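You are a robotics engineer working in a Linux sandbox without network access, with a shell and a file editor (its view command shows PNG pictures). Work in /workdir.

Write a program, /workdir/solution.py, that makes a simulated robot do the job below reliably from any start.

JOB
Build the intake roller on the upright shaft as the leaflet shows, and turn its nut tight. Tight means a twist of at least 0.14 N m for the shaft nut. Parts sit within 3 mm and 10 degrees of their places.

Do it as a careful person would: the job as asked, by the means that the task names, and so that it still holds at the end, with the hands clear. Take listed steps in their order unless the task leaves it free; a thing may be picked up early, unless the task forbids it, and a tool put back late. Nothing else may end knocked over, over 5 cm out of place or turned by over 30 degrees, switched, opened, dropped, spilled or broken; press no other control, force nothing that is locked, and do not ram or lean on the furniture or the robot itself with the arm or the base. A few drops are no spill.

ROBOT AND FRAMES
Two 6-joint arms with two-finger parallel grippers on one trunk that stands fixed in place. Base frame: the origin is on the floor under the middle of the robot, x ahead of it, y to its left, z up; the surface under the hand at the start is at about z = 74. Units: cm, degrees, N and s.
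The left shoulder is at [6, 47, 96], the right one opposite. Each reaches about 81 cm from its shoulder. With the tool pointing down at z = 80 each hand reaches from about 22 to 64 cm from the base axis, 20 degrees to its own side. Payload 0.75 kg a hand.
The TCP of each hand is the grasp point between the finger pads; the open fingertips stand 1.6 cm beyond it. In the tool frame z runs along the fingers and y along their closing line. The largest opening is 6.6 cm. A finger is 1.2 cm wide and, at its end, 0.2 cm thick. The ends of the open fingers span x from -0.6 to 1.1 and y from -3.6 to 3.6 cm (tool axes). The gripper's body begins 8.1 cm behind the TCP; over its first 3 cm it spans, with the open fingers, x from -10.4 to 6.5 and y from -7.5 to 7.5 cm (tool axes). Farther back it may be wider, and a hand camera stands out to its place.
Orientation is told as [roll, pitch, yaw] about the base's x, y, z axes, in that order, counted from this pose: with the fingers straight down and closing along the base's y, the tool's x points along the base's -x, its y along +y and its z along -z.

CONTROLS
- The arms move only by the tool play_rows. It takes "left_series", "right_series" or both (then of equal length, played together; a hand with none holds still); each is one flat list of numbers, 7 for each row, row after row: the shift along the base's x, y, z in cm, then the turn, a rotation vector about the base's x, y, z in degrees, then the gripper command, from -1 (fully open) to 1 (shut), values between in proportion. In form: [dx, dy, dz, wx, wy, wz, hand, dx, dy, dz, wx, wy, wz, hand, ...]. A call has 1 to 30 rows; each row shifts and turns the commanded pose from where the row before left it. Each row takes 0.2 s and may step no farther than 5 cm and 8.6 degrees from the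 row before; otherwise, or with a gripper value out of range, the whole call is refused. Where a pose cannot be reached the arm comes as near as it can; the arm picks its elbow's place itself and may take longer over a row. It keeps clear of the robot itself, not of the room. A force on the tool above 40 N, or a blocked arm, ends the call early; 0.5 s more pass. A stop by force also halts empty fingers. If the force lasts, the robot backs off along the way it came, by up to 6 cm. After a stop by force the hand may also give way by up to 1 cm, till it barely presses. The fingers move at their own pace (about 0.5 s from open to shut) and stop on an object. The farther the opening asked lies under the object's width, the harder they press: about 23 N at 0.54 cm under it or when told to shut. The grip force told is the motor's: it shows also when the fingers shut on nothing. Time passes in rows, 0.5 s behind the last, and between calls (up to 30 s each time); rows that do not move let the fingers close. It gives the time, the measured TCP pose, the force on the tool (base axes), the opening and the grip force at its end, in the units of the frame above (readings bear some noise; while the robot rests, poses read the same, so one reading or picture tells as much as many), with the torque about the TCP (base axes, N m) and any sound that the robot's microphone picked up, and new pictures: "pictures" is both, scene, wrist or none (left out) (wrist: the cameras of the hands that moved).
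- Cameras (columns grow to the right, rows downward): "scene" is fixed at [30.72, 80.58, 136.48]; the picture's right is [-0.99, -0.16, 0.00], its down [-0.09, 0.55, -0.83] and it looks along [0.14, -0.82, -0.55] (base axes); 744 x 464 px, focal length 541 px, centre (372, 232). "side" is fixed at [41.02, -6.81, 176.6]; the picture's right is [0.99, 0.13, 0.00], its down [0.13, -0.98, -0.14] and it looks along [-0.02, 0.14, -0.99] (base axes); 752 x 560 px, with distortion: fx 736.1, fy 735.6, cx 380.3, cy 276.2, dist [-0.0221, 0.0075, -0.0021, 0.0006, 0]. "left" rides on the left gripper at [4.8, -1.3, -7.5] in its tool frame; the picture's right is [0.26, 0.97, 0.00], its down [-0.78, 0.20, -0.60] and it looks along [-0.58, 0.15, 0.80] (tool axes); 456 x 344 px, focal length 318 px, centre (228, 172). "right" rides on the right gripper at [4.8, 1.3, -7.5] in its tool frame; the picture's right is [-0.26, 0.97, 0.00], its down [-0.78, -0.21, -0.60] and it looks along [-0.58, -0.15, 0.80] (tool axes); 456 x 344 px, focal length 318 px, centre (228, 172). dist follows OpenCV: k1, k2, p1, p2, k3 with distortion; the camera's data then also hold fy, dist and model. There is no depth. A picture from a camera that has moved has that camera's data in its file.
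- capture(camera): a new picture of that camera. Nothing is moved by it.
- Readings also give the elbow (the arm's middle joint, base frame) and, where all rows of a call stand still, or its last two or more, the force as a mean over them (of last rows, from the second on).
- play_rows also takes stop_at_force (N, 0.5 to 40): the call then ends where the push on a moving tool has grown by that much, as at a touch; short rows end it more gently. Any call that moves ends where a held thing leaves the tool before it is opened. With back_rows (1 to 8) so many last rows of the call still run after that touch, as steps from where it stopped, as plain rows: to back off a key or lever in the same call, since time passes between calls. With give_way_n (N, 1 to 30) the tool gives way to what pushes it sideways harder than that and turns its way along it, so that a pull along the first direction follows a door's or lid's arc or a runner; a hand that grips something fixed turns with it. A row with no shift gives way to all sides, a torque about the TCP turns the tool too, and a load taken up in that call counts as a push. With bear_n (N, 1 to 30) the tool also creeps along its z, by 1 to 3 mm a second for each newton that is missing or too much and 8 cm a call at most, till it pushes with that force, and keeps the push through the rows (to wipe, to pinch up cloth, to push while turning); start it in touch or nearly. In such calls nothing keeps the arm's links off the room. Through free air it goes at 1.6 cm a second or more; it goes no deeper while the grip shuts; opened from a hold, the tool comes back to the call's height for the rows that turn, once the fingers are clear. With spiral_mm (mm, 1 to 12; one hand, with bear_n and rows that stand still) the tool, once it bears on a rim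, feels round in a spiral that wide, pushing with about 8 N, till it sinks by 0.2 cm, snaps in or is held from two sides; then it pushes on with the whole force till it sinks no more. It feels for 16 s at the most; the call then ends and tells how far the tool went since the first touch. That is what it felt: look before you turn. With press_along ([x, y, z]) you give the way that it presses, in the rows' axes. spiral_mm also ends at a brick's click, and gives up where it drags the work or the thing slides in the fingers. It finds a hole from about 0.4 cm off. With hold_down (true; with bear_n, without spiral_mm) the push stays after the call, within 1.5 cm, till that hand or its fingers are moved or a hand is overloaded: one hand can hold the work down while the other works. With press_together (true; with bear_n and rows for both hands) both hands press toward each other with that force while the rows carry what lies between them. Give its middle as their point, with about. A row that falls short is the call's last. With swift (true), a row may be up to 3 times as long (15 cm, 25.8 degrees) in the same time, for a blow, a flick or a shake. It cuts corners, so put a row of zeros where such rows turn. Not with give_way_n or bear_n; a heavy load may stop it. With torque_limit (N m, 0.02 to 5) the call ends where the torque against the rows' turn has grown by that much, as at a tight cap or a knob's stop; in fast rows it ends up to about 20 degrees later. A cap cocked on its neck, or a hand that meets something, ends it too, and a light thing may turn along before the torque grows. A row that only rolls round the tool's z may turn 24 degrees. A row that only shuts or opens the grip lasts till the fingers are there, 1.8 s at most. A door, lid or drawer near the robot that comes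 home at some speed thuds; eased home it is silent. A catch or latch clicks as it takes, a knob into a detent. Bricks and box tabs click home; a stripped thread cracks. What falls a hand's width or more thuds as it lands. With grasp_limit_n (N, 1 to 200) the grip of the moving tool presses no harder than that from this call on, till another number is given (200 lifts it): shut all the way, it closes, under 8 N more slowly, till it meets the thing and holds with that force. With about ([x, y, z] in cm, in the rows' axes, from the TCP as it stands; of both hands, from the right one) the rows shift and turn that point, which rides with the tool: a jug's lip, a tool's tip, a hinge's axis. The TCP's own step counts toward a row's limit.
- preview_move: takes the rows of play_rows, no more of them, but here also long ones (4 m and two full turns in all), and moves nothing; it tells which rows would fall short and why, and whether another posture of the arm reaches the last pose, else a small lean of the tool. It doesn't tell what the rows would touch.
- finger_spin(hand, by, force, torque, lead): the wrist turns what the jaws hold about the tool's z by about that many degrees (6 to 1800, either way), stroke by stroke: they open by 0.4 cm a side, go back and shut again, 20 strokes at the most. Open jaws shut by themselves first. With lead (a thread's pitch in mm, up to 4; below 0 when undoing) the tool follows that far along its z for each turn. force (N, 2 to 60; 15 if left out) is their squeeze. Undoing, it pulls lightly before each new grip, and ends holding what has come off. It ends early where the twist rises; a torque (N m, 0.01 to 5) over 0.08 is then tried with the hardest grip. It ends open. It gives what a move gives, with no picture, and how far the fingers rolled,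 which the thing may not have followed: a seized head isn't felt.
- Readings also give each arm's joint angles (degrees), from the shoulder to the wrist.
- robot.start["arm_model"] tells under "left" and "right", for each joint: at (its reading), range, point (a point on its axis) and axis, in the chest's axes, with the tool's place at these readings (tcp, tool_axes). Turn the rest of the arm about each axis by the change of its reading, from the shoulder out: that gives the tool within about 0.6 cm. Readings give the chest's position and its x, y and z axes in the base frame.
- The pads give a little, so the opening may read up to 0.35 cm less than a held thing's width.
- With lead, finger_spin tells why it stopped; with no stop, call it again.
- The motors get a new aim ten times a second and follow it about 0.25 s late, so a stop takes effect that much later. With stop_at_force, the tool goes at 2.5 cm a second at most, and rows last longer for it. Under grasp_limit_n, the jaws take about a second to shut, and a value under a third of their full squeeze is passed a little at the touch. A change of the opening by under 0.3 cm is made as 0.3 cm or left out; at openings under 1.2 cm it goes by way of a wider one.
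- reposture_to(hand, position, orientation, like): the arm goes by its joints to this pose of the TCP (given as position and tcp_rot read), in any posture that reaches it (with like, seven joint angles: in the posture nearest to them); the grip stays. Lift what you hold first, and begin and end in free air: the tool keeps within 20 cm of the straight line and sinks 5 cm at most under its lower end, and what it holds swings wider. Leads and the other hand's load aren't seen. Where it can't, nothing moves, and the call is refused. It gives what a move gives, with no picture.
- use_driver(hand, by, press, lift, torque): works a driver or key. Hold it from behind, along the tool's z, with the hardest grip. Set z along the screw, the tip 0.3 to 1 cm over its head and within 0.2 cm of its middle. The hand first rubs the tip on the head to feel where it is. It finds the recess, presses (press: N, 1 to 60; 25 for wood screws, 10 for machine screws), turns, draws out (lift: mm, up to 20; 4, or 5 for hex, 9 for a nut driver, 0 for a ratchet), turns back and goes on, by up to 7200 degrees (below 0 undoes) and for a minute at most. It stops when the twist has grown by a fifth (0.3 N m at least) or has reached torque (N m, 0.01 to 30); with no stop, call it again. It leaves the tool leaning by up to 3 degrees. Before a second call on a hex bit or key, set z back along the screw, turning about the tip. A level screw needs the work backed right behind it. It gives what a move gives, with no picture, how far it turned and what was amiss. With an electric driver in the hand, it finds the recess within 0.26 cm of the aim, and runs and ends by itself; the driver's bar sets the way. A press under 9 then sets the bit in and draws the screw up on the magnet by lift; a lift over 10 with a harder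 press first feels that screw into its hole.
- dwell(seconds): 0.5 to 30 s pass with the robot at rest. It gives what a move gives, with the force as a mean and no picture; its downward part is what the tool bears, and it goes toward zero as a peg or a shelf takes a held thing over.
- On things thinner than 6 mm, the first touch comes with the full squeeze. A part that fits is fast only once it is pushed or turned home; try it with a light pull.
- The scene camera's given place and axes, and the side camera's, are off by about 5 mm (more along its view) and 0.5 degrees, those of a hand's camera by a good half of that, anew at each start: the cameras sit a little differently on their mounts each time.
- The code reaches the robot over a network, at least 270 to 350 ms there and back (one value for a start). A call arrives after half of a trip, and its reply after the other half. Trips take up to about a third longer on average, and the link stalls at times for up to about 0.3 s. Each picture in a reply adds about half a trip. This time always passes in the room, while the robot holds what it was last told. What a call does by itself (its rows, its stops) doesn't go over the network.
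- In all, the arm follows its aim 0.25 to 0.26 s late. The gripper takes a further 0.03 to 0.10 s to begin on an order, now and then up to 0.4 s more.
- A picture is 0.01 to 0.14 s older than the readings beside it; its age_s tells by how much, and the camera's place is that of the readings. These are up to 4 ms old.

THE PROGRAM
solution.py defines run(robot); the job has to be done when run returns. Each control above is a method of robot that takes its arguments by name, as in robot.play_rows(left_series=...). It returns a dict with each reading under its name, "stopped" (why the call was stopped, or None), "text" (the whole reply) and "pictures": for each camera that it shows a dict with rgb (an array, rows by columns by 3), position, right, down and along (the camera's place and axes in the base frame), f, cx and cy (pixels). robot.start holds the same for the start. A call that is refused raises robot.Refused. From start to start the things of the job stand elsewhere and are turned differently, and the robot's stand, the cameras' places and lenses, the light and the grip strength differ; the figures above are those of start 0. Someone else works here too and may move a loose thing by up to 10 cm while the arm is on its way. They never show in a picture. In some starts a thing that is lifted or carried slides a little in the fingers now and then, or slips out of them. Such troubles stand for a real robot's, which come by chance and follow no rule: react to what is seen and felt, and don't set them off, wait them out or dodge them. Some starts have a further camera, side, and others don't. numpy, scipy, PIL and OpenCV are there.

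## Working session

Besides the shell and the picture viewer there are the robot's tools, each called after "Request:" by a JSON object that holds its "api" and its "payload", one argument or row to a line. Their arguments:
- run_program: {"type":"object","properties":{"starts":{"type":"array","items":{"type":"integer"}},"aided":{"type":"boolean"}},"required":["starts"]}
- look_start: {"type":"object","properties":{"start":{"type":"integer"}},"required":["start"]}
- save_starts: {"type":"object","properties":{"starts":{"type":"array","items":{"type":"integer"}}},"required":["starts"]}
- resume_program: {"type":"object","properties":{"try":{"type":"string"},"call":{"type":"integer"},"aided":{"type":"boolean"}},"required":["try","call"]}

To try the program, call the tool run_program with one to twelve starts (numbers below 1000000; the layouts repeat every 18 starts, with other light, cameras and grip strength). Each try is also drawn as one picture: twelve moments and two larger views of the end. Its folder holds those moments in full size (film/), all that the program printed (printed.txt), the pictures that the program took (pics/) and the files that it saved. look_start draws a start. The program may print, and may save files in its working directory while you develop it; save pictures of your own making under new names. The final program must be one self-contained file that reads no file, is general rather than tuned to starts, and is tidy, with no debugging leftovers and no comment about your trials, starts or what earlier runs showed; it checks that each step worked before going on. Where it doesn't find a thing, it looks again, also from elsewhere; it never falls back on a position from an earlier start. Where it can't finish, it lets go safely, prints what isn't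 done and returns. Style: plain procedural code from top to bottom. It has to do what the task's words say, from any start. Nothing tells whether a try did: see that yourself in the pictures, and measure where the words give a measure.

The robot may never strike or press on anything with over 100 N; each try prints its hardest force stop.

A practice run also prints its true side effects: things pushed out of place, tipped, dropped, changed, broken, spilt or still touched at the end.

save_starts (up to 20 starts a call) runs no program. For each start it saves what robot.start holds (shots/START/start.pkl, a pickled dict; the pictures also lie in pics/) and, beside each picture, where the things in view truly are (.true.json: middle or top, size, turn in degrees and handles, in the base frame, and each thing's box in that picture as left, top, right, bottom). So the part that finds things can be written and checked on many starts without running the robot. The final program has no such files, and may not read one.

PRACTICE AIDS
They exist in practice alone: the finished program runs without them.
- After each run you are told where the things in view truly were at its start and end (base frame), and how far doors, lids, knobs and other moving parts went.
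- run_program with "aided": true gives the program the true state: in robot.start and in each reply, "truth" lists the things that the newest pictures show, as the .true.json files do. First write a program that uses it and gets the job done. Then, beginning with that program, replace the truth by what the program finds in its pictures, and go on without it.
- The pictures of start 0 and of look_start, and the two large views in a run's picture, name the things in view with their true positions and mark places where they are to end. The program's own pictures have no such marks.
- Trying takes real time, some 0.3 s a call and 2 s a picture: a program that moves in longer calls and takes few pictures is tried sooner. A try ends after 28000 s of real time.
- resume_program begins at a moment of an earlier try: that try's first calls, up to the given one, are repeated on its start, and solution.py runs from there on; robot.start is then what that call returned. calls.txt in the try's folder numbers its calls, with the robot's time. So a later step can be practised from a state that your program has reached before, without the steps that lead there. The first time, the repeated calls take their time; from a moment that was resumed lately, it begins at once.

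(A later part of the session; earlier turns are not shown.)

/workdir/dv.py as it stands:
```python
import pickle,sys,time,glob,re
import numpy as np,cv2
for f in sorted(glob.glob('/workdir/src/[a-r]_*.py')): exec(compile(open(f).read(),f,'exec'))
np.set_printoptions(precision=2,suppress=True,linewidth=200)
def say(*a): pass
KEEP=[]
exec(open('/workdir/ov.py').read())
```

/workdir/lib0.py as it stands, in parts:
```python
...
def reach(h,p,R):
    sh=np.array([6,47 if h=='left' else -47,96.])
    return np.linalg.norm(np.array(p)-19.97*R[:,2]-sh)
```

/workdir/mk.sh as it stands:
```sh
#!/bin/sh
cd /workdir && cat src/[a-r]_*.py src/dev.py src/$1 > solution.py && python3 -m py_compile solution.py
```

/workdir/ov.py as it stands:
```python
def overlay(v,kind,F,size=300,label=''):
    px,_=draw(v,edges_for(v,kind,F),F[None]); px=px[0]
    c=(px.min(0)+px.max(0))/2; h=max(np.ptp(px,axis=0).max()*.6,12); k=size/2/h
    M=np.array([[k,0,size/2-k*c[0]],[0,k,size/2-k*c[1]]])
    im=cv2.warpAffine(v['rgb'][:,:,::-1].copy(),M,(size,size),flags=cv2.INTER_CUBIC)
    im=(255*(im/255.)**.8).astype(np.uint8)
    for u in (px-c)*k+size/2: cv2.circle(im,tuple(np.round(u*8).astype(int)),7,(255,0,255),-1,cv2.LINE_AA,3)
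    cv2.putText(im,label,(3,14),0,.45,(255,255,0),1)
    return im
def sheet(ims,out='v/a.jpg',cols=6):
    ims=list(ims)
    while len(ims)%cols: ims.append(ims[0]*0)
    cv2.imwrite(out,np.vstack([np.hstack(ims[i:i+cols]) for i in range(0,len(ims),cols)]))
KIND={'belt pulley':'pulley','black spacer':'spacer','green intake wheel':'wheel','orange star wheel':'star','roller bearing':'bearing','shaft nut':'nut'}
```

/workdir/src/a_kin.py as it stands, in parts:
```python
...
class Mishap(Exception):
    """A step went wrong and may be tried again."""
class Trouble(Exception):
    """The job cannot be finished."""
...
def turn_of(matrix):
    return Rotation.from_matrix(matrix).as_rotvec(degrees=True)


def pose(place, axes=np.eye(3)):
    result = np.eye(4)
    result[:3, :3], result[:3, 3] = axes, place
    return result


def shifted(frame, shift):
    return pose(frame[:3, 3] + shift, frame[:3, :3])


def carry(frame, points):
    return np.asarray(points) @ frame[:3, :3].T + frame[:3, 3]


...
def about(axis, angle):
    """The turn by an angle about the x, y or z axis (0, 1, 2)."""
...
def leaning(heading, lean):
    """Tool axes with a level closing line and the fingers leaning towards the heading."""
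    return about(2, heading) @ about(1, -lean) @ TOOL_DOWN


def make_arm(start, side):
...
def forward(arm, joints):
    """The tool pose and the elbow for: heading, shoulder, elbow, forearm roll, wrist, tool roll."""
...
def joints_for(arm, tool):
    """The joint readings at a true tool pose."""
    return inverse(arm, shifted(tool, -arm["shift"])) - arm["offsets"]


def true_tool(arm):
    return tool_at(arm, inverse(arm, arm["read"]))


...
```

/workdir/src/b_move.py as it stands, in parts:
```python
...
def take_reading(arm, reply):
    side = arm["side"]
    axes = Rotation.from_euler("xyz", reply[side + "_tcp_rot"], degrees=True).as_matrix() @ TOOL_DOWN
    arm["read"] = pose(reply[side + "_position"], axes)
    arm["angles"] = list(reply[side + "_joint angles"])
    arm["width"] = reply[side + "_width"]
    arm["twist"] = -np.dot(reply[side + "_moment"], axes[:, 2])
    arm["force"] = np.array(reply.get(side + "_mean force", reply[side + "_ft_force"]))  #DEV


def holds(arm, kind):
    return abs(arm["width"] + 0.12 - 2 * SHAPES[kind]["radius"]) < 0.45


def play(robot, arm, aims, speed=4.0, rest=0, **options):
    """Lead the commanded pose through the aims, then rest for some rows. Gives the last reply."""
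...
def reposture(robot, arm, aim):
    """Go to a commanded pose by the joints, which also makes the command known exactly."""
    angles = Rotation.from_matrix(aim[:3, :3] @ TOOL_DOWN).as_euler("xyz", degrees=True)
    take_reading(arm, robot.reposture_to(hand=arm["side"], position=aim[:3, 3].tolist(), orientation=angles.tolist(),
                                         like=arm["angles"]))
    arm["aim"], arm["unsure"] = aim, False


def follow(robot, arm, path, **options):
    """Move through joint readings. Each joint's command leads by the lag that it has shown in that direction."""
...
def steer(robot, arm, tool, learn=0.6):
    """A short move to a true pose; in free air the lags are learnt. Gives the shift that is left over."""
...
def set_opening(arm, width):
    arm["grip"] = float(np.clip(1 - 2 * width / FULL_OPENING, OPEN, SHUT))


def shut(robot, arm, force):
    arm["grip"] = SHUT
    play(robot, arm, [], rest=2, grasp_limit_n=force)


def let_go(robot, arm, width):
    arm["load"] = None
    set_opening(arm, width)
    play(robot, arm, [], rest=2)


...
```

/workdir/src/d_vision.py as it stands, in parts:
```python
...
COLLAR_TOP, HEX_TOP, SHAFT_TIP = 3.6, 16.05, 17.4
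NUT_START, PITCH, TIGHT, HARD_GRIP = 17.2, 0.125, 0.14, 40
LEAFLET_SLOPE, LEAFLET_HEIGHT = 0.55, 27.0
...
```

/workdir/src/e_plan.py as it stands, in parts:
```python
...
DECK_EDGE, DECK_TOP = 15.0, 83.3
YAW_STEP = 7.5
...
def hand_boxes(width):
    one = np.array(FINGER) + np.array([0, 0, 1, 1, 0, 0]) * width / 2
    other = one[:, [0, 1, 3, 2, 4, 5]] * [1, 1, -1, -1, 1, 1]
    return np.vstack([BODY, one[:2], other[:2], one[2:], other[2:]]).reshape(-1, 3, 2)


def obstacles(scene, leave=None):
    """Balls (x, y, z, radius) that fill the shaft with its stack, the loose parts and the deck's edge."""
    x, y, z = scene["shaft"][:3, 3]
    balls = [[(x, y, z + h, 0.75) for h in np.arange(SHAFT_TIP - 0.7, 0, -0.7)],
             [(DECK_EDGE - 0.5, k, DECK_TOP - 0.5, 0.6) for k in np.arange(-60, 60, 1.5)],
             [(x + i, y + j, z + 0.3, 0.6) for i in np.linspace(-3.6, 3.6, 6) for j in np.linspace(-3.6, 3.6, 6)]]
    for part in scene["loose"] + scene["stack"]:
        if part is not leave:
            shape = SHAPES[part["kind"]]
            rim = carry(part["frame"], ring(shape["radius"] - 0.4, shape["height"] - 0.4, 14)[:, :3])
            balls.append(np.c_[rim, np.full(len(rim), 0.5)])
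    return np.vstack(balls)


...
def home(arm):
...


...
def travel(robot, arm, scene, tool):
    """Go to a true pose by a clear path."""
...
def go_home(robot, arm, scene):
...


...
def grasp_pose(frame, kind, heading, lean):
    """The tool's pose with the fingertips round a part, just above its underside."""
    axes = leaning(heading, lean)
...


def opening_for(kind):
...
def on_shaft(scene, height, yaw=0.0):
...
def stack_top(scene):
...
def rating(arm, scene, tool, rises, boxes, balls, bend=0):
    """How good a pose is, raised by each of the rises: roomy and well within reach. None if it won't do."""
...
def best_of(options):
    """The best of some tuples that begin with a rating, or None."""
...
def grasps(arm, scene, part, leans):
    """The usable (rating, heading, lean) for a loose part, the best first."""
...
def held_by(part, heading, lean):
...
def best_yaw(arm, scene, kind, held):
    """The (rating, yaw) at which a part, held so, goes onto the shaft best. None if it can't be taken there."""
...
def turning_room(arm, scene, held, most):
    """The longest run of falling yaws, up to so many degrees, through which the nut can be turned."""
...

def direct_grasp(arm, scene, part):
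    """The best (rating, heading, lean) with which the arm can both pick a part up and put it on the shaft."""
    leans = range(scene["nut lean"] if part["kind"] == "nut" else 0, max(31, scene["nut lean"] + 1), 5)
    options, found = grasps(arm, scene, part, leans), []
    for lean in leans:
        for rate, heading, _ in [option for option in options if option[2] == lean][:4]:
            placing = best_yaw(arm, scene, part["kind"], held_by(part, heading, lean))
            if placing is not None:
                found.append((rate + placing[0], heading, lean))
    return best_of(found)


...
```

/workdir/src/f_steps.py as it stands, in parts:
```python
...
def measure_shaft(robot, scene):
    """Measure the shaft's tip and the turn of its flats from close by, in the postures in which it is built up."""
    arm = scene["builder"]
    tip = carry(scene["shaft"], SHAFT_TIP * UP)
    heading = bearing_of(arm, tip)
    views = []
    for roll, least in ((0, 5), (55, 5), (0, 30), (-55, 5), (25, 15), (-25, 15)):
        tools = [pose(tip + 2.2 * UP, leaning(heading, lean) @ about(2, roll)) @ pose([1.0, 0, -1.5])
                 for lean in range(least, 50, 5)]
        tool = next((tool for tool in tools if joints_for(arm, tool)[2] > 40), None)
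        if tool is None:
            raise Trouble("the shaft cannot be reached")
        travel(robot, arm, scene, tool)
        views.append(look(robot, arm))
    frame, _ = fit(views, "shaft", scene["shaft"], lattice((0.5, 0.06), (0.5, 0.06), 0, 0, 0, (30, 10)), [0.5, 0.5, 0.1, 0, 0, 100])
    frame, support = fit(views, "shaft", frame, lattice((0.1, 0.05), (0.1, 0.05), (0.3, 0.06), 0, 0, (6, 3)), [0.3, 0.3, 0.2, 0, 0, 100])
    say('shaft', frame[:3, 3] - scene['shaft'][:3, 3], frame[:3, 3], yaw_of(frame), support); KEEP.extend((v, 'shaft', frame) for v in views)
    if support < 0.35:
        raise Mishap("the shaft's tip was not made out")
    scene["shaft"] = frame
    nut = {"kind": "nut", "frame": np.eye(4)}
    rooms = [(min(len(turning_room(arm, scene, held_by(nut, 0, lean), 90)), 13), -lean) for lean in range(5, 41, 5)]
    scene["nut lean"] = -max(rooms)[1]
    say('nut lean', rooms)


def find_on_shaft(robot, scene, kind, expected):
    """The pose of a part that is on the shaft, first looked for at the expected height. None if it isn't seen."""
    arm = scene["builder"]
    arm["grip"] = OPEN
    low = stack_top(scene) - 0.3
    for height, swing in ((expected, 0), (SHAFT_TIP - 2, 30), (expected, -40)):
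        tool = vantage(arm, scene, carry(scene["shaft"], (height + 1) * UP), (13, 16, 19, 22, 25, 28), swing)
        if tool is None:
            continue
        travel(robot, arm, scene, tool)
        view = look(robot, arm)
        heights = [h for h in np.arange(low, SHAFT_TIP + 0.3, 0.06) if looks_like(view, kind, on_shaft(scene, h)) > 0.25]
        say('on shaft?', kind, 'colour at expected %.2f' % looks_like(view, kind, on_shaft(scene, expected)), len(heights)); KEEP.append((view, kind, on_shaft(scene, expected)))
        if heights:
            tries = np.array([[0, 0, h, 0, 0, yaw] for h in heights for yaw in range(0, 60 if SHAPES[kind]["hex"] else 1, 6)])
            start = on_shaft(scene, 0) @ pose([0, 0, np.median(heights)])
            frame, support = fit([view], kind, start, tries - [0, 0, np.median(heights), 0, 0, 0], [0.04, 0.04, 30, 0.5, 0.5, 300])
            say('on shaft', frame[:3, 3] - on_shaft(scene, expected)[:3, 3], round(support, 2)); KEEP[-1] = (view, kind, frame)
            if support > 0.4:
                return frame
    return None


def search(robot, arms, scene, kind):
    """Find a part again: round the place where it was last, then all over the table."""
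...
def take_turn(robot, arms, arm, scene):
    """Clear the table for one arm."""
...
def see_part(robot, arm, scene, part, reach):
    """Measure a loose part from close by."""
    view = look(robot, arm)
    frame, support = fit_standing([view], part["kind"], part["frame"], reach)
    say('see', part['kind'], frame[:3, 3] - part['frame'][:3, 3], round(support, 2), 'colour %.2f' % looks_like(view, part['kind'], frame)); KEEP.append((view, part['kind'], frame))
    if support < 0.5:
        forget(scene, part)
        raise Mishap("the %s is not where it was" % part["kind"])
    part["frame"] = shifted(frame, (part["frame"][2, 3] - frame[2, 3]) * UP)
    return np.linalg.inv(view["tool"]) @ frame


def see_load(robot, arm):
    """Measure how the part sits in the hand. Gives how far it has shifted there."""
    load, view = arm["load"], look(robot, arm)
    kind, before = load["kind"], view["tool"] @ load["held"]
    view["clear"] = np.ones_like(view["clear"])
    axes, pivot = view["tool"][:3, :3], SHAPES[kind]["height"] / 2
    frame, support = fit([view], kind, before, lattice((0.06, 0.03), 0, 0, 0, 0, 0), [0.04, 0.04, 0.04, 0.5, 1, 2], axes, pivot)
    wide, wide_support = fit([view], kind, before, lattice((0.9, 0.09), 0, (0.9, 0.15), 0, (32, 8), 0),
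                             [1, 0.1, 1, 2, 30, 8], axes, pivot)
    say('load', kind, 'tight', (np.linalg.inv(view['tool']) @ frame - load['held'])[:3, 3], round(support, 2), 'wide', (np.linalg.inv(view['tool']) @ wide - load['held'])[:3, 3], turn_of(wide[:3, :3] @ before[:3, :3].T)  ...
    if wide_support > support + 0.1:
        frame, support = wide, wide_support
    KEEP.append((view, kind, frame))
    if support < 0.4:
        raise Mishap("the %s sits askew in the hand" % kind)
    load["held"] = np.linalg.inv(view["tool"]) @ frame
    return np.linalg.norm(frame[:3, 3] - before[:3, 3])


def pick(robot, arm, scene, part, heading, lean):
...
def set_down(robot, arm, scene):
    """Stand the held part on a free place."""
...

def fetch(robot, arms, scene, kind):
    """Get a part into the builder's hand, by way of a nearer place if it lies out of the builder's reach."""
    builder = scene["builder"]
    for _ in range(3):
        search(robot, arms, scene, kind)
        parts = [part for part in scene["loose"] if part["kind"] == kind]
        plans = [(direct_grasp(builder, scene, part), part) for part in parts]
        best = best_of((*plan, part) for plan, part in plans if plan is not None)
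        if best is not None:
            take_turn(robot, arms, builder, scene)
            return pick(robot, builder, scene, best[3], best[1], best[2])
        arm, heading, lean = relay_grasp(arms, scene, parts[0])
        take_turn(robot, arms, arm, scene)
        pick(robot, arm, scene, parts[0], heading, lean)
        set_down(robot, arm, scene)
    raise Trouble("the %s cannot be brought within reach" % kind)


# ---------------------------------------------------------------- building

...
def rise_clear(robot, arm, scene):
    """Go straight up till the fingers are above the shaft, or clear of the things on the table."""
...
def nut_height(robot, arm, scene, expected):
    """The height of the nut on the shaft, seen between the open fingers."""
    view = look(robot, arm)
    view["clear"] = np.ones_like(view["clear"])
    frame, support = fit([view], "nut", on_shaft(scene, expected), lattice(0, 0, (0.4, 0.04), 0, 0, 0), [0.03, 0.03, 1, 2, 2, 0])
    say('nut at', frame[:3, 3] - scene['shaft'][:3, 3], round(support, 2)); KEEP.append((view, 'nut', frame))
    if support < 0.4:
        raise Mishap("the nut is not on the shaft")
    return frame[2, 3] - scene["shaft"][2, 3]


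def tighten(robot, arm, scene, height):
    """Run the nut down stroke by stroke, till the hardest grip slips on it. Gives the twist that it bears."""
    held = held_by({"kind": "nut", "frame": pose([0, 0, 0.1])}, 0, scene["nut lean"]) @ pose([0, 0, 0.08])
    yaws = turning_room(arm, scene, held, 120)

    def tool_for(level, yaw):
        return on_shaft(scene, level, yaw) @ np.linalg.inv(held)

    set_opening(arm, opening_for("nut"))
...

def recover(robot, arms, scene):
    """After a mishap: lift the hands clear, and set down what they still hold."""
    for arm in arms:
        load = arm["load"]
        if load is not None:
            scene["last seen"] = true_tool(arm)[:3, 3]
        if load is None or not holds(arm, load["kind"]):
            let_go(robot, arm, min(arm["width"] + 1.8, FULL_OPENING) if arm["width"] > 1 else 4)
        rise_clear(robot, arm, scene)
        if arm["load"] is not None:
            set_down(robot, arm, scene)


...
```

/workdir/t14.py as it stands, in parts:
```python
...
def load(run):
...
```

```bash
cd /workdir
cat > src/t_p1.py <<'E'


def run(robot):
    import re
    arms = [make_arm(robot.start, side) for side in ("left", "right")]
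    arm = arms[0]
    reposture(robot, arm, pose([34, 14, 96], leaning(-50, 0)))
    out = []
    for z in (76.5, 81):
      for lean in (-30, -15, 0, 15, 30):
        for heading in range(-180, 91, 30):
            aims = [pose([36, 14, 96], leaning(-50 + (heading + 50) * k / 2, lean * k / 2)) for k in (1, 2)] + [pose([36, 14, z], leaning(heading, lean))]
            aims += [pose([x, 14, z], leaning(heading, lean)) for x in np.arange(31, 12, -0.75)]
            rows, last = [], arm["aim"]
            for aim in aims:
                rows += list(np.r_[aim[:3, 3] - last[:3, 3], turn_of(aim[:3, :3] @ last[:3, :3].T), 0.0]); last = aim
            try:
                r = robot.preview_move(left_series=[float(v) for v in rows])
                out.append((z, lean, heading, r["text"]))
            except robot.Refused as e:
                out.append((z, lean, heading, 'REFUSED ' + str(e)))
    _pk.dump(out, open('prev.pkl', 'wb'))
E
./mk.sh t_p1.py
```

```text
(no output)
```

Request:
{"api": "run_program", "payload": {
  "starts": [1],
  "aided": true
}}

```text
start 1: the program ran to its end; ended at 44 s after 101 calls; force stops 0; side effects: none; picture: runs/020_start1/film.png
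truly, at the start (base frame, cm): belt pulley middle [43.8, 8.4, 74.8], turned -105.0 degrees; black spacer middle [44.6, -5.8, 74.8], turned -60.0 degrees; green intake wheel middle [30.9, -13.4, 75.0], turned 8.0 degrees; black spacer middle [19.2, 1.1, 74.8], turned -105.0 degrees; orange star wheel middle [37.4, -22.0, 74.7], turned -103.0 degrees; black spacer middle [27.7, 18.2, 74.8], turned 122.0 degrees; green intake wheel middle [45.6, -12.5, 75.0], turned 16.0 degrees; roller bearing middle [23.9, -20.6, 74.4], turned 27.0 degrees; shaft nut middle [43.7, -0.2, 74.7], turned -163.0 degrees; roller shaft middle [36.0, -2.0, 83.0], turned -90.0 degrees; roller leaflet middle [65.6, 5.6, 87.3], turned -94.0 degrees; output carrier middle [29.5, 36.0, 75.8], turned -50.0 degrees; worn wheel middle [33.0, -42.0, 75.7], turned -90.0 degrees; gearbox cover middle [41.0, 39.5, 74.4], turned -95.0 degrees; cover nut middle [22.0, 40.0, 74.8], turned -90.0 degrees; output bearing middle [30.0, 44.5, 74.5], turned -90.0 degrees
truly, at the end (base frame, cm): belt pulley middle [43.8, 8.4, 74.8], turned -105.0 degrees; black spacer middle [44.6, -5.8, 74.8], turned -60.0 degrees; green intake wheel middle [30.9, -13.4, 75.0], turned 8.0 degrees; black spacer middle [19.2, 1.1, 74.8], turned -105.0 degrees; orange star wheel middle [37.4, -22.0, 74.7], turned -103.0 degrees; black spacer middle [27.7, 18.2, 74.8], turned 122.0 degrees; green intake wheel middle [45.6, -12.5, 75.0], turned 16.0 degrees; roller bearing middle [23.9, -20.6, 74.4], turned 27.0 degrees; shaft nut middle [43.7, -0.2, 74.7], turned -163.0 degrees; roller shaft middle [36.0, -2.0, 83.0], turned -90.0 degrees; output carrier middle [29.5, 36.0, 75.8], turned -50.0 degrees; gearbox cover middle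 [41.0, 39.5, 74.4], turned -95.0 degrees; roller leaflet middle [65.6, 5.6, 87.3], turned -94.0 degrees; cover nut middle [22.0, 40.0, 74.8], turned -90.0 degrees; output bearing middle [30.0, 44.5, 74.5], turned -90.0 degrees; cover nut middle [22.5, 47.0, 74.8], turned -90.0 degrees
```

```bash
cd /workdir && python3 - <<'E'
import pickle
out=pickle.load(open('runs/020_start1/prev.pkl','rb'))
print(out[25][:3],out[25][3][:1500])
print(out[0][:3],out[0][3][:700])
E
```

```text
(76.5, 0, -30) left hand would fall short: row 15, 16, 17, 18, 19, 20, 21, 22, 23, 24, 25, 26, 27, 28, 29 (row 15: the arm would meet the robot's body; short by 0.4 cm and 0.0 degrees; no clear posture reaches the last pose from here)
(76.5, -30, -180) left hand would fall short: row 4, 5, 6, 7, 8, 9, 10, 11, 12, 13, 14, 15, 16, 17, 18, 19, 20, 21, 22, 23, 24, 25, 26, 27, 28, 29 (row 4: the arm would meet the robot's body; short by 2.5 cm and 0.0 degrees; no clear posture reaches the last pose from here)
```

```bash
cd /workdir && cat > t16.py <<'E'
exec(open('dv.py').read())
out=pickle.load(open('runs/020_start1/prev.pkl','rb'))
start=pickle.load(open('shots/1/start.pkl','rb'))
arm=make_arm(start,'left')
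xs=np.arange(31,12,-0.75)
tab={}
res=[]
for z,lean,heading,t in out:
    m=re.search(r"\(row (\d+): ([^;]*); short by ([\d.]+) cm",t)
    if not m: tab[z,lean,heading]='  -  '; continue
    k=int(m[1]); 
    if 'body' not in m[2] or k<5: tab[z,lean,heading]=' r%d%s '%(k,m[2][4:6]); continue
    x=xs[k-4]+float(m[3]); tab[z,lean,heading]='%5.1f'%x
    res.append((z,lean,heading,x))
for z in (76.5,81):
    print('z',z,list(range(-180,91,30)))
    for lean in (-30,-15,0,15,30): print('%4d'%lean,*[tab[z,lean,h] for h in range(-180,91,30)])
pickle.dump(res,open('deck.pkl','wb'))
# my model's gap to the deck edge at the boundary
balls=np.array([(DECK_EDGE-0.5,k,DECK_TOP-0.5,0.6) for k in np.arange(-60,60,1.5)])
boxes=hand_boxes(3.3)
for z in (76.5,81):
  for lean in (-30,-15,0,15,30):
    row=[]
    for h in range(-180,91,30):
        r=[x for zz,l,hh,x in res if (zz,l,hh)==(z,lean,h)]
        if not r: row.append('     - '); continue
        tool=pose([r[0],14,z],leaning(h,lean))
        local=carry(np.linalg.inv(tool),balls[:,:3])
        beyond=abs(local[:,None]-boxes.mean(axis=2))-np.ptp(boxes,axis=2)/2
        g=np.linalg.norm(np.maximum(beyond,0),axis=2)-balls[:,3:]
        row.append('%4.1f/%-2d'%(g.min(),g.min(axis=0).argmin()))
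    print(z,'%4d'%lean,*row)
E
python3 t16.py
```

```text
z 76.5 [-180, -150, -120, -90, -60, -30, 0, 30, 60, 90]
 -30  r4ar   r4ar   27.4  25.4  22.9  20.8  18.8  20.9  23.0  25.4
 -15  30.5  29.6  26.1  25.4  23.6  22.1  19.2  21.9  23.6  25.4
   0  20.4  23.1  24.3  23.9  24.4  23.1  23.2  23.1  24.4  23.9
  15  19.1  21.9  23.6  25.2  26.0  25.9  26.1  24.5  26.1  25.4
  30  18.4  20.8  22.9  25.4  27.1  27.2  27.6  26.6  27.1  25.4
z 81 [-180, -150, -120, -90, -60, -30, 0, 30, 60, 90]
 -30  21.9  24.2  24.9  23.6  22.4  21.1  19.5  21.0  22.4  23.6
 -15  20.4  22.8  23.9  23.2  22.7  21.2  19.1  21.2  22.7  23.2
   0  19.5  21.9  23.1  23.0  23.2  21.8  19.5  21.9  23.2  23.1
  15  18.9  21.2  22.6  23.2  23.9  22.7  20.4  22.6  23.8  23.2
  30  18.9  20.6  22.4  23.6  25.1  24.5  22.2  24.6  24.9  23.6
76.5  -30      -       -   1.9/0   2.8/0   2.8/0   3.3/7   2.9/4   3.5/5   2.9/0   2.8/0 
76.5  -15  2.6/2   2.4/2   2.0/0   2.9/0   2.7/0   2.4/4   1.3/4   2.4/4   2.7/0   2.9/0 
76.5    0  1.1/2   1.1/2   1.8/0   2.0/0   2.2/0   1.1/4   1.6/4   1.2/4   2.1/0   2.0/0 
76.5   15  2.5/2   2.9/0   2.5/0   2.8/0   2.2/0   2.1/4   2.4/4   0.7/4   2.2/0   2.9/0 
76.5   30  3.6/6   3.4/7   2.9/0   2.8/0   2.0/0   1.8/4   2.0/4   1.2/4   2.0/0   2.8/0 
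81  -30  2.1/2  -0.4/2   1.0/2   3.2/7   3.3/8   3.1/8   2.9/9   3.0/6   3.3/6   3.3/0 
81  -15  2.4/6   2.8/2   2.8/2   3.6/7   3.1/8   2.5/8   2.2/6   2.4/6   3.2/6   3.6/5 
81    0  2.1/6   2.8/8   3.4/8   3.8/8   3.3/8   2.3/8   1.8/6   2.4/6   3.3/6   3.9/6 
81   15  2.1/6   2.6/8   3.1/8   3.6/7   3.3/7   2.5/4   2.0/6   2.5/4   3.2/5   3.6/5 
81   30  3.0/9   2.8/8   3.3/8   3.3/7   3.1/7   0.5/4   0.8/4   0.6/4   3.0/5   3.2/5 
```

```bash
cd /workdir && cat > src/t_p1.py <<'E'


def run(robot):
    arms = [make_arm(robot.start, side) for side in ("left", "right")]
    arm = arms[0]
    reposture(robot, arms[1], home(arms[1]))
    out = []
    for start in (home(arm), pose([36, -2, 96], leaning(-50, 10))):
      reposture(robot, arm, start)
      for x in (20.5, 24):
       for lean in (-30, 0, 15, 30):
        for heading in range(-180, 91, 30):
            aim, last = pose([x, 14, 76.5], leaning(heading, lean)), arm["aim"]
            rows = list(np.r_[aim[:3, 3] - last[:3, 3], turn_of(aim[:3, :3] @ last[:3, :3].T), 0.0])
            r = robot.preview_move(left_series=[float(v) for v in rows])
            out.append((x, lean, heading, r["text"], {k: v for k, v in r.items() if k != 'text'}))
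    _pk.dump(out, open('prev.pkl', 'wb'))
E
./mk.sh t_p1.py; cat show.py; cat ov.py
```

```text
exec(open('dv.py').read())
d=pickle.load(open(sys.argv[1],'rb')); keep=d[-1] if isinstance(d,tuple) else d
a=int(sys.argv[2]) if len(sys.argv)>2 else 0; b=int(sys.argv[3]) if len(sys.argv)>3 else 999
sheet([overlay(v,k,F,label=str(i+a)) for i,(v,k,F) in enumerate(keep[a:b])],cols=5)
def overlay(v,kind,F,size=300,label=''):
    px,_=draw(v,edges_for(v,kind,F),F[None]); px=px[0]
    c=(px.min(0)+px.max(0))/2; h=max(np.ptp(px,axis=0).max()*.6,12); k=size/2/h
    M=np.array([[k,0,size/2-k*c[0]],[0,k,size/2-k*c[1]]])
    im=cv2.warpAffine(v['rgb'][:,:,::-1].copy(),M,(size,size),flags=cv2.INTER_CUBIC)
    im=(255*(im/255.)**.8).astype(np.uint8)
    for u in (px-c)*k+size/2: cv2.circle(im,tuple(np.round(u*8).astype(int)),7,(255,0,255),-1,cv2.LINE_AA,3)
    cv2.putText(im,label,(3,14),0,.45,(255,255,0),1)
    return im
def sheet(ims,out='v/a.jpg',cols=6):
    ims=list(ims)
    while len(ims)%cols: ims.append(ims[0]*0)
    cv2.imwrite(out,np.vstack([np.hstack(ims[i:i+cols]) for i in range(0,len(ims),cols)]))
KIND={'belt pulley':'pulley','black spacer':'spacer','green intake wheel':'wheel','orange star wheel':'star','roller bearing':'bearing','shaft nut':'nut'}
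```

Request:
{"api": "run_program", "payload": {
  "starts": [1],
  "aided": true
}}

```text
start 1: the program ran to its end; ended at 73 s after 163 calls; force stops 0; side effects: none; picture: runs/021_start1/film.png
truly, at the start (base frame, cm): belt pulley middle [43.8, 8.4, 74.8], turned -105.0 degrees; black spacer middle [44.6, -5.8, 74.8], turned -60.0 degrees; green intake wheel middle [30.9, -13.4, 75.0], turned 8.0 degrees; black spacer middle [19.2, 1.1, 74.8], turned -105.0 degrees; orange star wheel middle [37.4, -22.0, 74.7], turned -103.0 degrees; black spacer middle [27.7, 18.2, 74.8], turned 122.0 degrees; green intake wheel middle [45.6, -12.5, 75.0], turned 16.0 degrees; roller bearing middle [23.9, -20.6, 74.4], turned 27.0 degrees; shaft nut middle [43.7, -0.2, 74.7], turned -163.0 degrees; roller shaft middle [36.0, -2.0, 83.0], turned -90.0 degrees; roller leaflet middle [65.6, 5.6, 87.3], turned -94.0 degrees; output carrier middle [29.5, 36.0, 75.8], turned -50.0 degrees; worn wheel middle [33.0, -42.0, 75.7], turned -90.0 degrees; gearbox cover middle [41.0, 39.5, 74.4], turned -95.0 degrees; cover nut middle [22.0, 40.0, 74.8], turned -90.0 degrees; output bearing middle [30.0, 44.5, 74.5], turned -90.0 degrees
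truly, at the end (base frame, cm): belt pulley middle [43.8, 8.4, 74.8], turned -105.0 degrees; black spacer middle [44.6, -5.8, 74.8], turned -60.0 degrees; green intake wheel middle [30.9, -13.4, 75.0], turned 8.0 degrees; black spacer middle [19.2, 1.1, 74.8], turned -105.0 degrees; orange star wheel middle [37.4, -22.0, 74.7], turned -103.0 degrees; black spacer middle [27.7, 18.2, 74.8], turned 122.0 degrees; green intake wheel middle [45.6, -12.5, 75.0], turned 16.0 degrees; roller bearing middle [23.9, -20.6, 74.4], turned 27.0 degrees; shaft nut middle [43.7, -0.2, 74.7], turned -163.0 degrees; roller shaft middle [36.0, -2.0, 83.0], turned -90.0 degrees; worn wheel middle [33.0, -42.0, 75.7], turned -90.0 degrees; axle nut middle [37.0, -57.0, 82.4], turned -90.0 degrees; roller leaflet middle [65.6, 5.6, 87.3], turned -94.0 degrees; red fork leg middle [37.0, -59.2, 81.2], turned -89.0 degrees; new wheel middle [37.0, -57.0, 78.9], turned -90.0 degrees; output carrier middle [29.5, 36.0, 75.8], turned -50.0 degrees
```

```bash
cd /workdir && python3 - <<'E'
import pickle,re,collections
out=pickle.load(open('runs/021_start1/prev.pkl','rb'))
c=collections.OrderedDict()
for o in out: c.setdefault(re.sub(r'-?[\d.]+','#',o[3]),len(c))
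for k,v in c.items(): print(v,k)
print(out[0][4].keys())
for i in range(0,len(out),10): print(out[i][:2],[c[re.sub(r'-?[\d.]+','#',o[3])] for o in out[i:i+10]])
E
```

```text
0 left hand would fall short: row # (row #: the arm would meet the robot's body; short by # cm and # degrees; no clear posture reaches the last pose from here; it does with the tool turned by [#, #, #] degrees about the base axes)
1 left hand would fall short: row # (row #: the arm would meet the robot's body; short by # cm and # degrees; no clear posture reaches the last pose from here)
2 every row is in reach
3 left hand would fall short: row # (row #: the arm would meet the robot's body; short by # cm and # degrees; another posture of the arm reaches the last pose)
4 left hand would fall short: row # (row #: the arm can't take that pose from this posture; short by # cm and # degrees; no clear posture reaches the last pose from here; it does with the tool turned by [#, #, #] degrees about the base axes)
dict_keys(['stopped', 'left hand would fall short', 'truth', 'pictures'])
(20.5, -30) [0, 1, 1, 1, 1, 0, 2, 0, 1, 1]
(20.5, 0) [3, 0, 1, 1, 1, 1, 0, 1, 1, 1]
(20.5, 15) [2, 0, 1, 1, 1, 1, 0, 1, 1, 1]
(20.5, 30) [2, 0, 1, 1, 1, 1, 1, 1, 1, 1]
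(24, -30) [0, 0, 0, 0, 2, 2, 2, 2, 2, 0]
(24, 0) [2, 2, 0, 2, 0, 2, 2, 2, 0, 2]
(24, 15) [2, 2, 2, 0, 0, 0, 0, 0, 0, 0]
(24, 30) [2, 2, 2, 0, 0, 0, 0, 0, 0, 0]
(20.5, -30) [0, 1, 1, 1, 1, 0, 2, 0, 1, 1]
(20.5, 0) [2, 0, 1, 1, 1, 1, 0, 1, 1, 1]
(20.5, 15) [2, 0, 1, 1, 1, 1, 0, 1, 1, 1]
(20.5, 30) [2, 0, 1, 1, 1, 1, 1, 1, 1, 1]
(24, -30) [0, 0, 0, 0, 2, 2, 2, 2, 2, 0]
(24, 0) [2, 2, 0, 2, 0, 2, 2, 2, 0, 2]
(24, 15) [2, 2, 2, 0, 0, 0, 0, 0, 0, 0]
(24, 30) [2, 2, 2, 0, 4, 0, 0, 0, 0, 0]
```

```bash
cd /workdir && python3 - <<'E'
p='src/e_plan.py'
s=open(p).read()
s=s.replace("[(DECK_EDGE - 0.5, k, DECK_TOP - 0.5, 0.6) for k","[(DECK_EDGE - 0.5, k, DECK_TOP - 0.5, 1.8) for k")
a=s.index("def direct_grasp"); 
s=s[:a]+'''def allowed(robot, arm, tool):
    """Whether the robot lets the hand come down to a true pose, if that is near its own body."""
    if tool[0, 3] > DECK_EDGE + 14:
        return True
    for shift in ([-0.3, 0, -0.5], [-0.3, 0, 4]):
        aim = shifted(forward(arm, joints_for(arm, tool) + arm["lag"].mean(axis=0))[0], shift)
        row = [*(aim - arm["aim"])[:3, 3], *turn_of(aim[:3, :3] @ arm["aim"][:3, :3].T), arm["grip"]]
        if "no clear posture" in robot.preview_move(**{arm["side"] + "_series": [float(x) for x in row]})["text"]:
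            return False
    return True


def direct_grasps(arm, scene, part):
    """The (rating, heading, lean) with which the arm can both pick a part up and put it on the shaft, the best first."""
    leans = range(scene["nut lean"] if part["kind"] == "nut" else 0, max(31, scene["nut lean"] + 1), 5)
    options, found = grasps(arm, scene, part, leans), []
    for lean in leans:
        for rate, heading, _ in [option for option in options if option[2] == lean][:4]:
            placing = best_yaw(arm, scene, part["kind"], held_by(part, heading, lean))
            if placing is not None:
                found.append((rate + placing[0], heading, lean))
    return sorted(found, reverse=True)


def resting_pose(arm, scene, kind, held, near):
    """A pose that sets a part, held so, on a free place from which the builder can take it to the shaft."""
    builder = scene["builder"]
    taken = [(scene["shaft"][:3, 3], 11)] + [(part["frame"][:3, 3], 7) for part in scene["loose"]]
    places = [p for p in scene["bare"] if p[0] > DECK_EDGE + 13 and all(np.linalg.norm(p - q) > room for q, room in taken)]
    places.sort(key=lambda p: np.linalg.norm(p - near) + 3 * max(np.hypot(*(p - builder["shoulder"])[:2]), 52))
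    boxes, balls = hand_boxes(opening_for(kind)), obstacles(scene)
    for place in places:
        frames = [pose(place, about(2, yaw)) for yaw in range(0, 360, 20)]
        best = best_of((rating(arm, scene, frame @ np.linalg.inv(held), (0, 4), boxes, balls, 35), frame)
                       for frame in frames)
        if best is not None and direct_grasps(builder, scene, {"kind": kind, "frame": best[1]}):
            return best[1] @ np.linalg.inv(held)
    return None


def relay_grasp(robot, arms, scene, part):
    """An arm, a heading and a lean with which a part can be brought within the builder's reach."""
    without = dict(scene, loose=[other for other in scene["loose"] if other is not part])
    options = [(*option, k) for k, arm in enumerate(arms) for lean in range(0, 46, 5)
               for option in grasps(arm, scene, part, [lean])[:3]]
    for _, heading, lean, k in sorted(options, reverse=True):
        if (allowed(robot, arms[k], grasp_pose(part["frame"], part["kind"], heading, lean)) and resting_pose(
                arms[k], without, part["kind"], held_by(part, heading, lean), part["frame"][:3, 3]) is not None):
            return arms[k], heading, lean
    raise Trouble("the %s cannot be reached" % part["kind"])
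'''
open(p,'w').write(s)

p='src/f_steps.py'
s=open(p).read()
a=s.index("def fetch"); b=s.index("# ---------------------------------------------------------------- building")
s=s[:a]+'''def fetch(robot, arms, scene, kind):
    """Get a part into the builder's hand, by way of a nearer place if it lies out of the builder's reach."""
    builder = scene["builder"]
    for _ in range(3):
        search(robot, arms, scene, kind)
        take_turn(robot, arms, builder, scene)
        parts = [part for part in scene["loose"] if part["kind"] == kind]
        plans = [(*plan, k) for k, part in enumerate(parts) for plan in direct_grasps(builder, scene, part)]
        for _, heading, lean, k in sorted(plans, reverse=True):
            if allowed(robot, builder, grasp_pose(parts[k]["frame"], kind, heading, lean)):
                return pick(robot, builder, scene, parts[k], heading, lean)
        go_home(robot, builder, scene)
        arm, heading, lean = relay_grasp(robot, arms, scene, parts[0])
        pick(robot, arm, scene, parts[0], heading, lean)
        set_down(robot, arm, scene)
    raise Trouble("the %s cannot be brought within reach" % kind)


'''+s[b:]
a=s.index("def tighten"); b=s.index("def recover")
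s=s[:a]+'''def nut_stroke(robot, arm, tools, force, step):
    """Grip the nut at the first pose and turn it through the others, so many at a time, till it resists.
    Then let go and turn back. Gives the angle turned and the twist at the end."""
    for _ in range(3):
        if np.linalg.norm(steer(robot, arm, tools[0], learn=0.4)) < 0.15:
            break
    shut(robot, arm, force)
    if not holds(arm, "nut"):
        raise Mishap("the fingers missed the nut")
    path, done = [joints_for(arm, tool) for tool in tools], 0
    while done < len(path) - 1:
        follow(robot, arm, path[done + 1:done + step + 1])
        done, twist = min(done + step, len(path) - 1), arm["twist"]
        say('  turned %d twist %.2f' % (done * YAW_STEP, twist), 'err', 10 * (tools[done] - true_tool(arm))[:3, 3], arm['width'], 'grip', arm['squeeze'])
        dev_probe(robot, arm, step < 9)  #DEV
        if twist > SEATED:
            break
    let_go(robot, arm, opening_for("nut"))
    follow(robot, arm, path[done - 1::-1])
    return done * YAW_STEP, twist


def tighten(robot, arm, scene, height):
    """Run the nut down, then give it short strokes on which the hardest grip slips. Gives the twist that it bears."""
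    held = held_by({"kind": "nut", "frame": pose([0, 0, 0.1])}, 0, scene["nut lean"]) @ pose([0, 0, 0.08])
    yaws = turning_room(arm, scene, held, 180)

    def tools(level, some):
        return [on_shaft(scene, level, yaw) @ np.linalg.inv(held) for yaw in some]

    set_opening(arm, opening_for("nut"))
    travel(robot, arm, scene, tools(height + 2, yaws)[0])
    for rise in (1.3, 0.6, 0.1):
        steer(robot, arm, tools(height + rise, yaws)[0])
    since_seen, twists = 360.0, []
    for _ in range(80):
        if since_seen >= 360:
            height, since_seen = nut_height(robot, arm, scene, height), 0.0
        to_go = height - stack_top(scene)
        if height > NUT_START - 0.15:
            angle, twist = nut_stroke(robot, arm, tools(height, yaws[:1]) + tools(height - 0.2, yaws[1:]), 15, 30)
        elif not twists:
            angle, twist = nut_stroke(robot, arm, tools(height, yaws), HARD_GRIP, 30 if to_go > 0.3 else 4)
        else:
            angle, twist = nut_stroke(robot, arm, tools(height, yaws[:5]), HARD_GRIP, 4)
        if twists or (twist > SEATED and to_go < 0.3):
            twists.append(twist)
        else:
            height, since_seen = height - PITCH * angle / 360, since_seen + angle
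        if len(twists) >= 2 and max(twists[-2:]) < SEATED / 2:
            twists = []
        if len(twists) >= 5 and (np.median(twists[-5:]) > TIGHT + 0.03 or len(twists) >= 12):
            break
    height = nut_height(robot, arm, scene, height)
    dev_undo(robot, arm, tools(height, yaws))  #DEV
    rise_clear(robot, arm, scene)
    if height > stack_top(scene) + 0.25:
        raise Mishap("the nut has not come down on the bearing")
    if max(twists, default=0) < TIGHT:
        raise Mishap("the nut is not tight")
    return max(twists)


'''+s[b:]
s=s.replace("KEEP.extend((v, 'shaft', frame) for v in views)","[keep(v, 'shaft', frame) for v in views]")
s=s.replace("KEEP.append((view, kind, on_shaft(scene, expected)))","keep(view, kind, on_shaft(scene, expected))")
s=s.replace("KEEP[-1] = (view, kind, frame)","KEEP.pop(); keep(view, kind, frame)")
s=s.replace("KEEP.append((view, part['kind'], frame))","keep(view, part['kind'], frame)")
s=s.replace("    KEEP.append((view, kind, frame))","    keep(view, kind, frame)")
s=s.replace("KEEP.append((view, 'nut', frame))","keep(view, 'nut', frame)")
open(p,'w').write(s)

p='src/d_vision.py'
s=open(p).read()
s=s.replace("NUT_START, PITCH, TIGHT, HARD_GRIP = 17.2, 0.125, 0.14, 40","NUT_START, PITCH, HARD_GRIP = 17.2, 0.125, 40\nSEATED, TIGHT = 0.09, 0.14")
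open(p,'w').write(s)
p='src/b_move.py'
s=open(p).read()
s=s.replace('''reply[side + "_ft_force"]))  #DEV''','''reply[side + "_ft_force"]))  #DEV
    arm["squeeze"] = reply[side + "_gripper_force"]  #DEV''')
open(p,'w').write(s)
E
grep -n "KEEP" src/[a-r]_*.py | cut -c1-60
cat > src/dev.py <<'E'
import pickle as _pk, time as _tm
class Spy:
    """dev only: logs all calls"""
    def __init__(s, robot):
        s._r = robot; s.start = robot.start; s.log = [('start', {}, s.thin(robot.start))]; s.Refused = robot.Refused
        _SPY[:] = [s]
    def thin(s, r):
        return dict(r, pictures={k: {a: b for a, b in p.items() if a != 'rgb'} for k, p in (r.get('pictures') or {}).items()})
    def __getattr__(s, name):
        f = getattr(s._r, name)
        def g(**kw):
            r = f(**kw); s.log.append((name, kw, s.thin(r)))
            for l in r['text'].split('\n'):
                if l.startswith('heard'): say('HEARD', l)
            return r
        return g
    def save(s):
        _pk.dump(s.log, open('log.pkl', 'wb'))
_f, _SPY = [], []
def say(*a):
    if not _f: _f.append(open('dbg.txt', 'w'))
    if a and isinstance(a[0], str) and a[0][:3].isupper() and _SPY: a = a + ('@%d' % (_BASE[0] + len(_SPY[0].log) - 1), _tm.strftime('%H:%M'))
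    print(*a, file=_f[0], flush=True)
np.set_printoptions(precision=2, suppress=True, linewidth=200)
KEEP = []
def keep(view, kind, frame):
    v = slim(view); v['rgb'] = cv2.imencode('.png', v['rgb'], [cv2.IMWRITE_PNG_COMPRESSION, 1])[1]; v['clear'] = np.packbits(v['clear'] > 0)
    KEEP.append((v, kind, frame)); say('   keep', len(KEEP) - 1)
def unkeep(v):
    rgb = cv2.imdecode(v['rgb'], 1)
    return dict(v, rgb=rgb, clear=np.unpackbits(v['clear'])[:rgb[..., 0].size].reshape(rgb.shape[:2]) > 0)
def checkpoint(robot, name, state):
    say('CHECKPOINT', name)
    _pk.dump(state, open('ck_%s.pkl' % name, 'wb'))
_BASE = [0]
def finish(robot):
    _pk.dump(KEEP, open('keep.pkl', 'wb')); robot.save()
def extra(r): return [l[:200] for l in r['text'].split('\n') if not l.startswith(('right_', 'chest', 'left_', 'time'))]
def slim(v): return {k: x for k, x in v.items() if k in ('rgb', 'f', 'side', 'wood', 'centre', 'clear', 'joints', 'tool', 'pose')}
def dev_probe(robot, arm, on):
    if on and 'truth' in robot.start:
        r = play(robot, arm, [], rest=1, pictures='both')
        say('    truth', [(t['name'], t.get('turn')) for t in r['truth'] if t['name'] in ('shaft nut', 'roller shaft', 'roller bearing', 'belt pulley')], 'twist %.2f' % arm['twist'])
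def dev_undo(robot, arm, tools):
    if 'truth' not in robot.start: return
    say('UNDO')
    path = [joints_for(arm, t) for t in tools]
    follow(robot, arm, path[1:7]); steer(robot, arm, tools[6]); steer(robot, arm, tools[6]); shut(robot, arm, 40); dev_probe(robot, arm, True)
    for k in (5, 4, 3, 2, 1, 0, 1, 2, 3, 4, 5, 6, 7):
        follow(robot, arm, [path[k]]); say('  k', k, 'twist %.2f' % arm['twist']); dev_probe(robot, arm, True)
    let_go(robot, arm, opening_for('nut')); dev_probe(robot, arm, True)
E
python3 - <<'E'
import json
t=json.load(open('/workdir/shots/0/pics/000_scene.true.json')) if __import__('os').path.exists('/workdir/shots/0/pics/000_scene.true.json') else None
print(str(t)[:700])
import glob; print(glob.glob('/workdir/shots/0/*')+glob.glob('/workdir/shots/0/pics/*'))
import pickle
log=pickle.load(open('/workdir/runs/017_start12/log.pkl','rb'))
for n,kw,r in log:
    if r.get('truth'): print(str(r['truth'])[:600]); break
E
```

```text
src/f_steps.py:92:            say('on shaft', frame[:3, 3] -
{'time_s': 0.0, 'things': [{'name': 'belt pulley', 'centre': [39.5, 0.5, 74.8], 'size': [4.3, 4.3, 1.7], 'yaw': -178.0, 'tilt': 0, 'foot_top_z': [74.0, 75.7], 'box': [385, 261, 408, 282]}, {'name': 'black spacer', 'centre': [29.9, 10.8, 74.8], 'size': [2.2, 2.2, 1.6], 'yaw': 72.0, 'tilt': 0, 'foot_top_z': [74.0, 75.6], 'box': [439, 306, 453, 322]}, {'name': 'green intake wheel', 'centre': [47.5, 20.9, 75.0], 'size': [5.1, 5.1, 2.0], 'yaw': 156.0, 'tilt': 0, 'foot_top_z': [74.0, 76.0], 'box': [314, 328, 347, 360]}, {'name': 'black spacer', 'centre': [56.9, 36.2, 74.8], 'size': [2.2, 2.2, 1.6], 'yaw': -22.0, 'tilt': 0, 'foot_top_z': [74.0, 75.6], 'box': [230, 407, 248, 428]}, {'name': 'orange 
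['/workdir/shots/0/start.pkl', '/workdir/shots/0/pics', '/workdir/shots/0/pics/000_scene.png', '/workdir/shots/0/pics/000_left.json', '/workdir/shots/0/pics/000_left.png', '/workdir/shots/0/pics/000_side.true.json', '/workdir/shots/0/pics/000_scene.json', '/workdir/shots/0/pics/000_scene.true.json', '/workdir/shots/0/pics/000_right.true.json', '/workdir/shots/0/pics/000_right.png', '/workdir/shots/0/pics/000_left.true.json', '/workdir/shots/0/pics/000_side.json', '/workdir/shots/0/pics/000_right.json', '/workdir/shots/0/pics/000_side.png']
[{'name': 'belt pulley', 'centre': [46.0, 8.0, 78.4], 'size': [4.3, 4.3, 1.7], 'yaw': -34.0, 'tilt': 0, 'foot_top_z': [77.6, 79.3]}, {'name': 'green intake wheel', 'centre': [46.0, 8.0, 81.9], 'size': [5.1, 5.1, 2.0], 'yaw': -95.0, 'tilt': 0, 'foot_top_z': [80.9, 82.9]}, {'name': 'black spacer', 'centre': [46.0, 8.0, 83.7], 'size': [2.2, 2.2, 1.6], 'yaw': 85.0, 'tilt': 0, 'foot_top_z': [82.9, 84.5]}, {'name': 'orange star wheel', 'centre': [46.0, 8.0, 85.2], 'size': [5.8, 5.1, 1.4], 'yaw': -95.0, 'tilt': 0, 'foot_top_z': [84.5, 85.9]}, {'name': 'green intake wheel', 'centre': [46.0, 8.0, 88.4]
```

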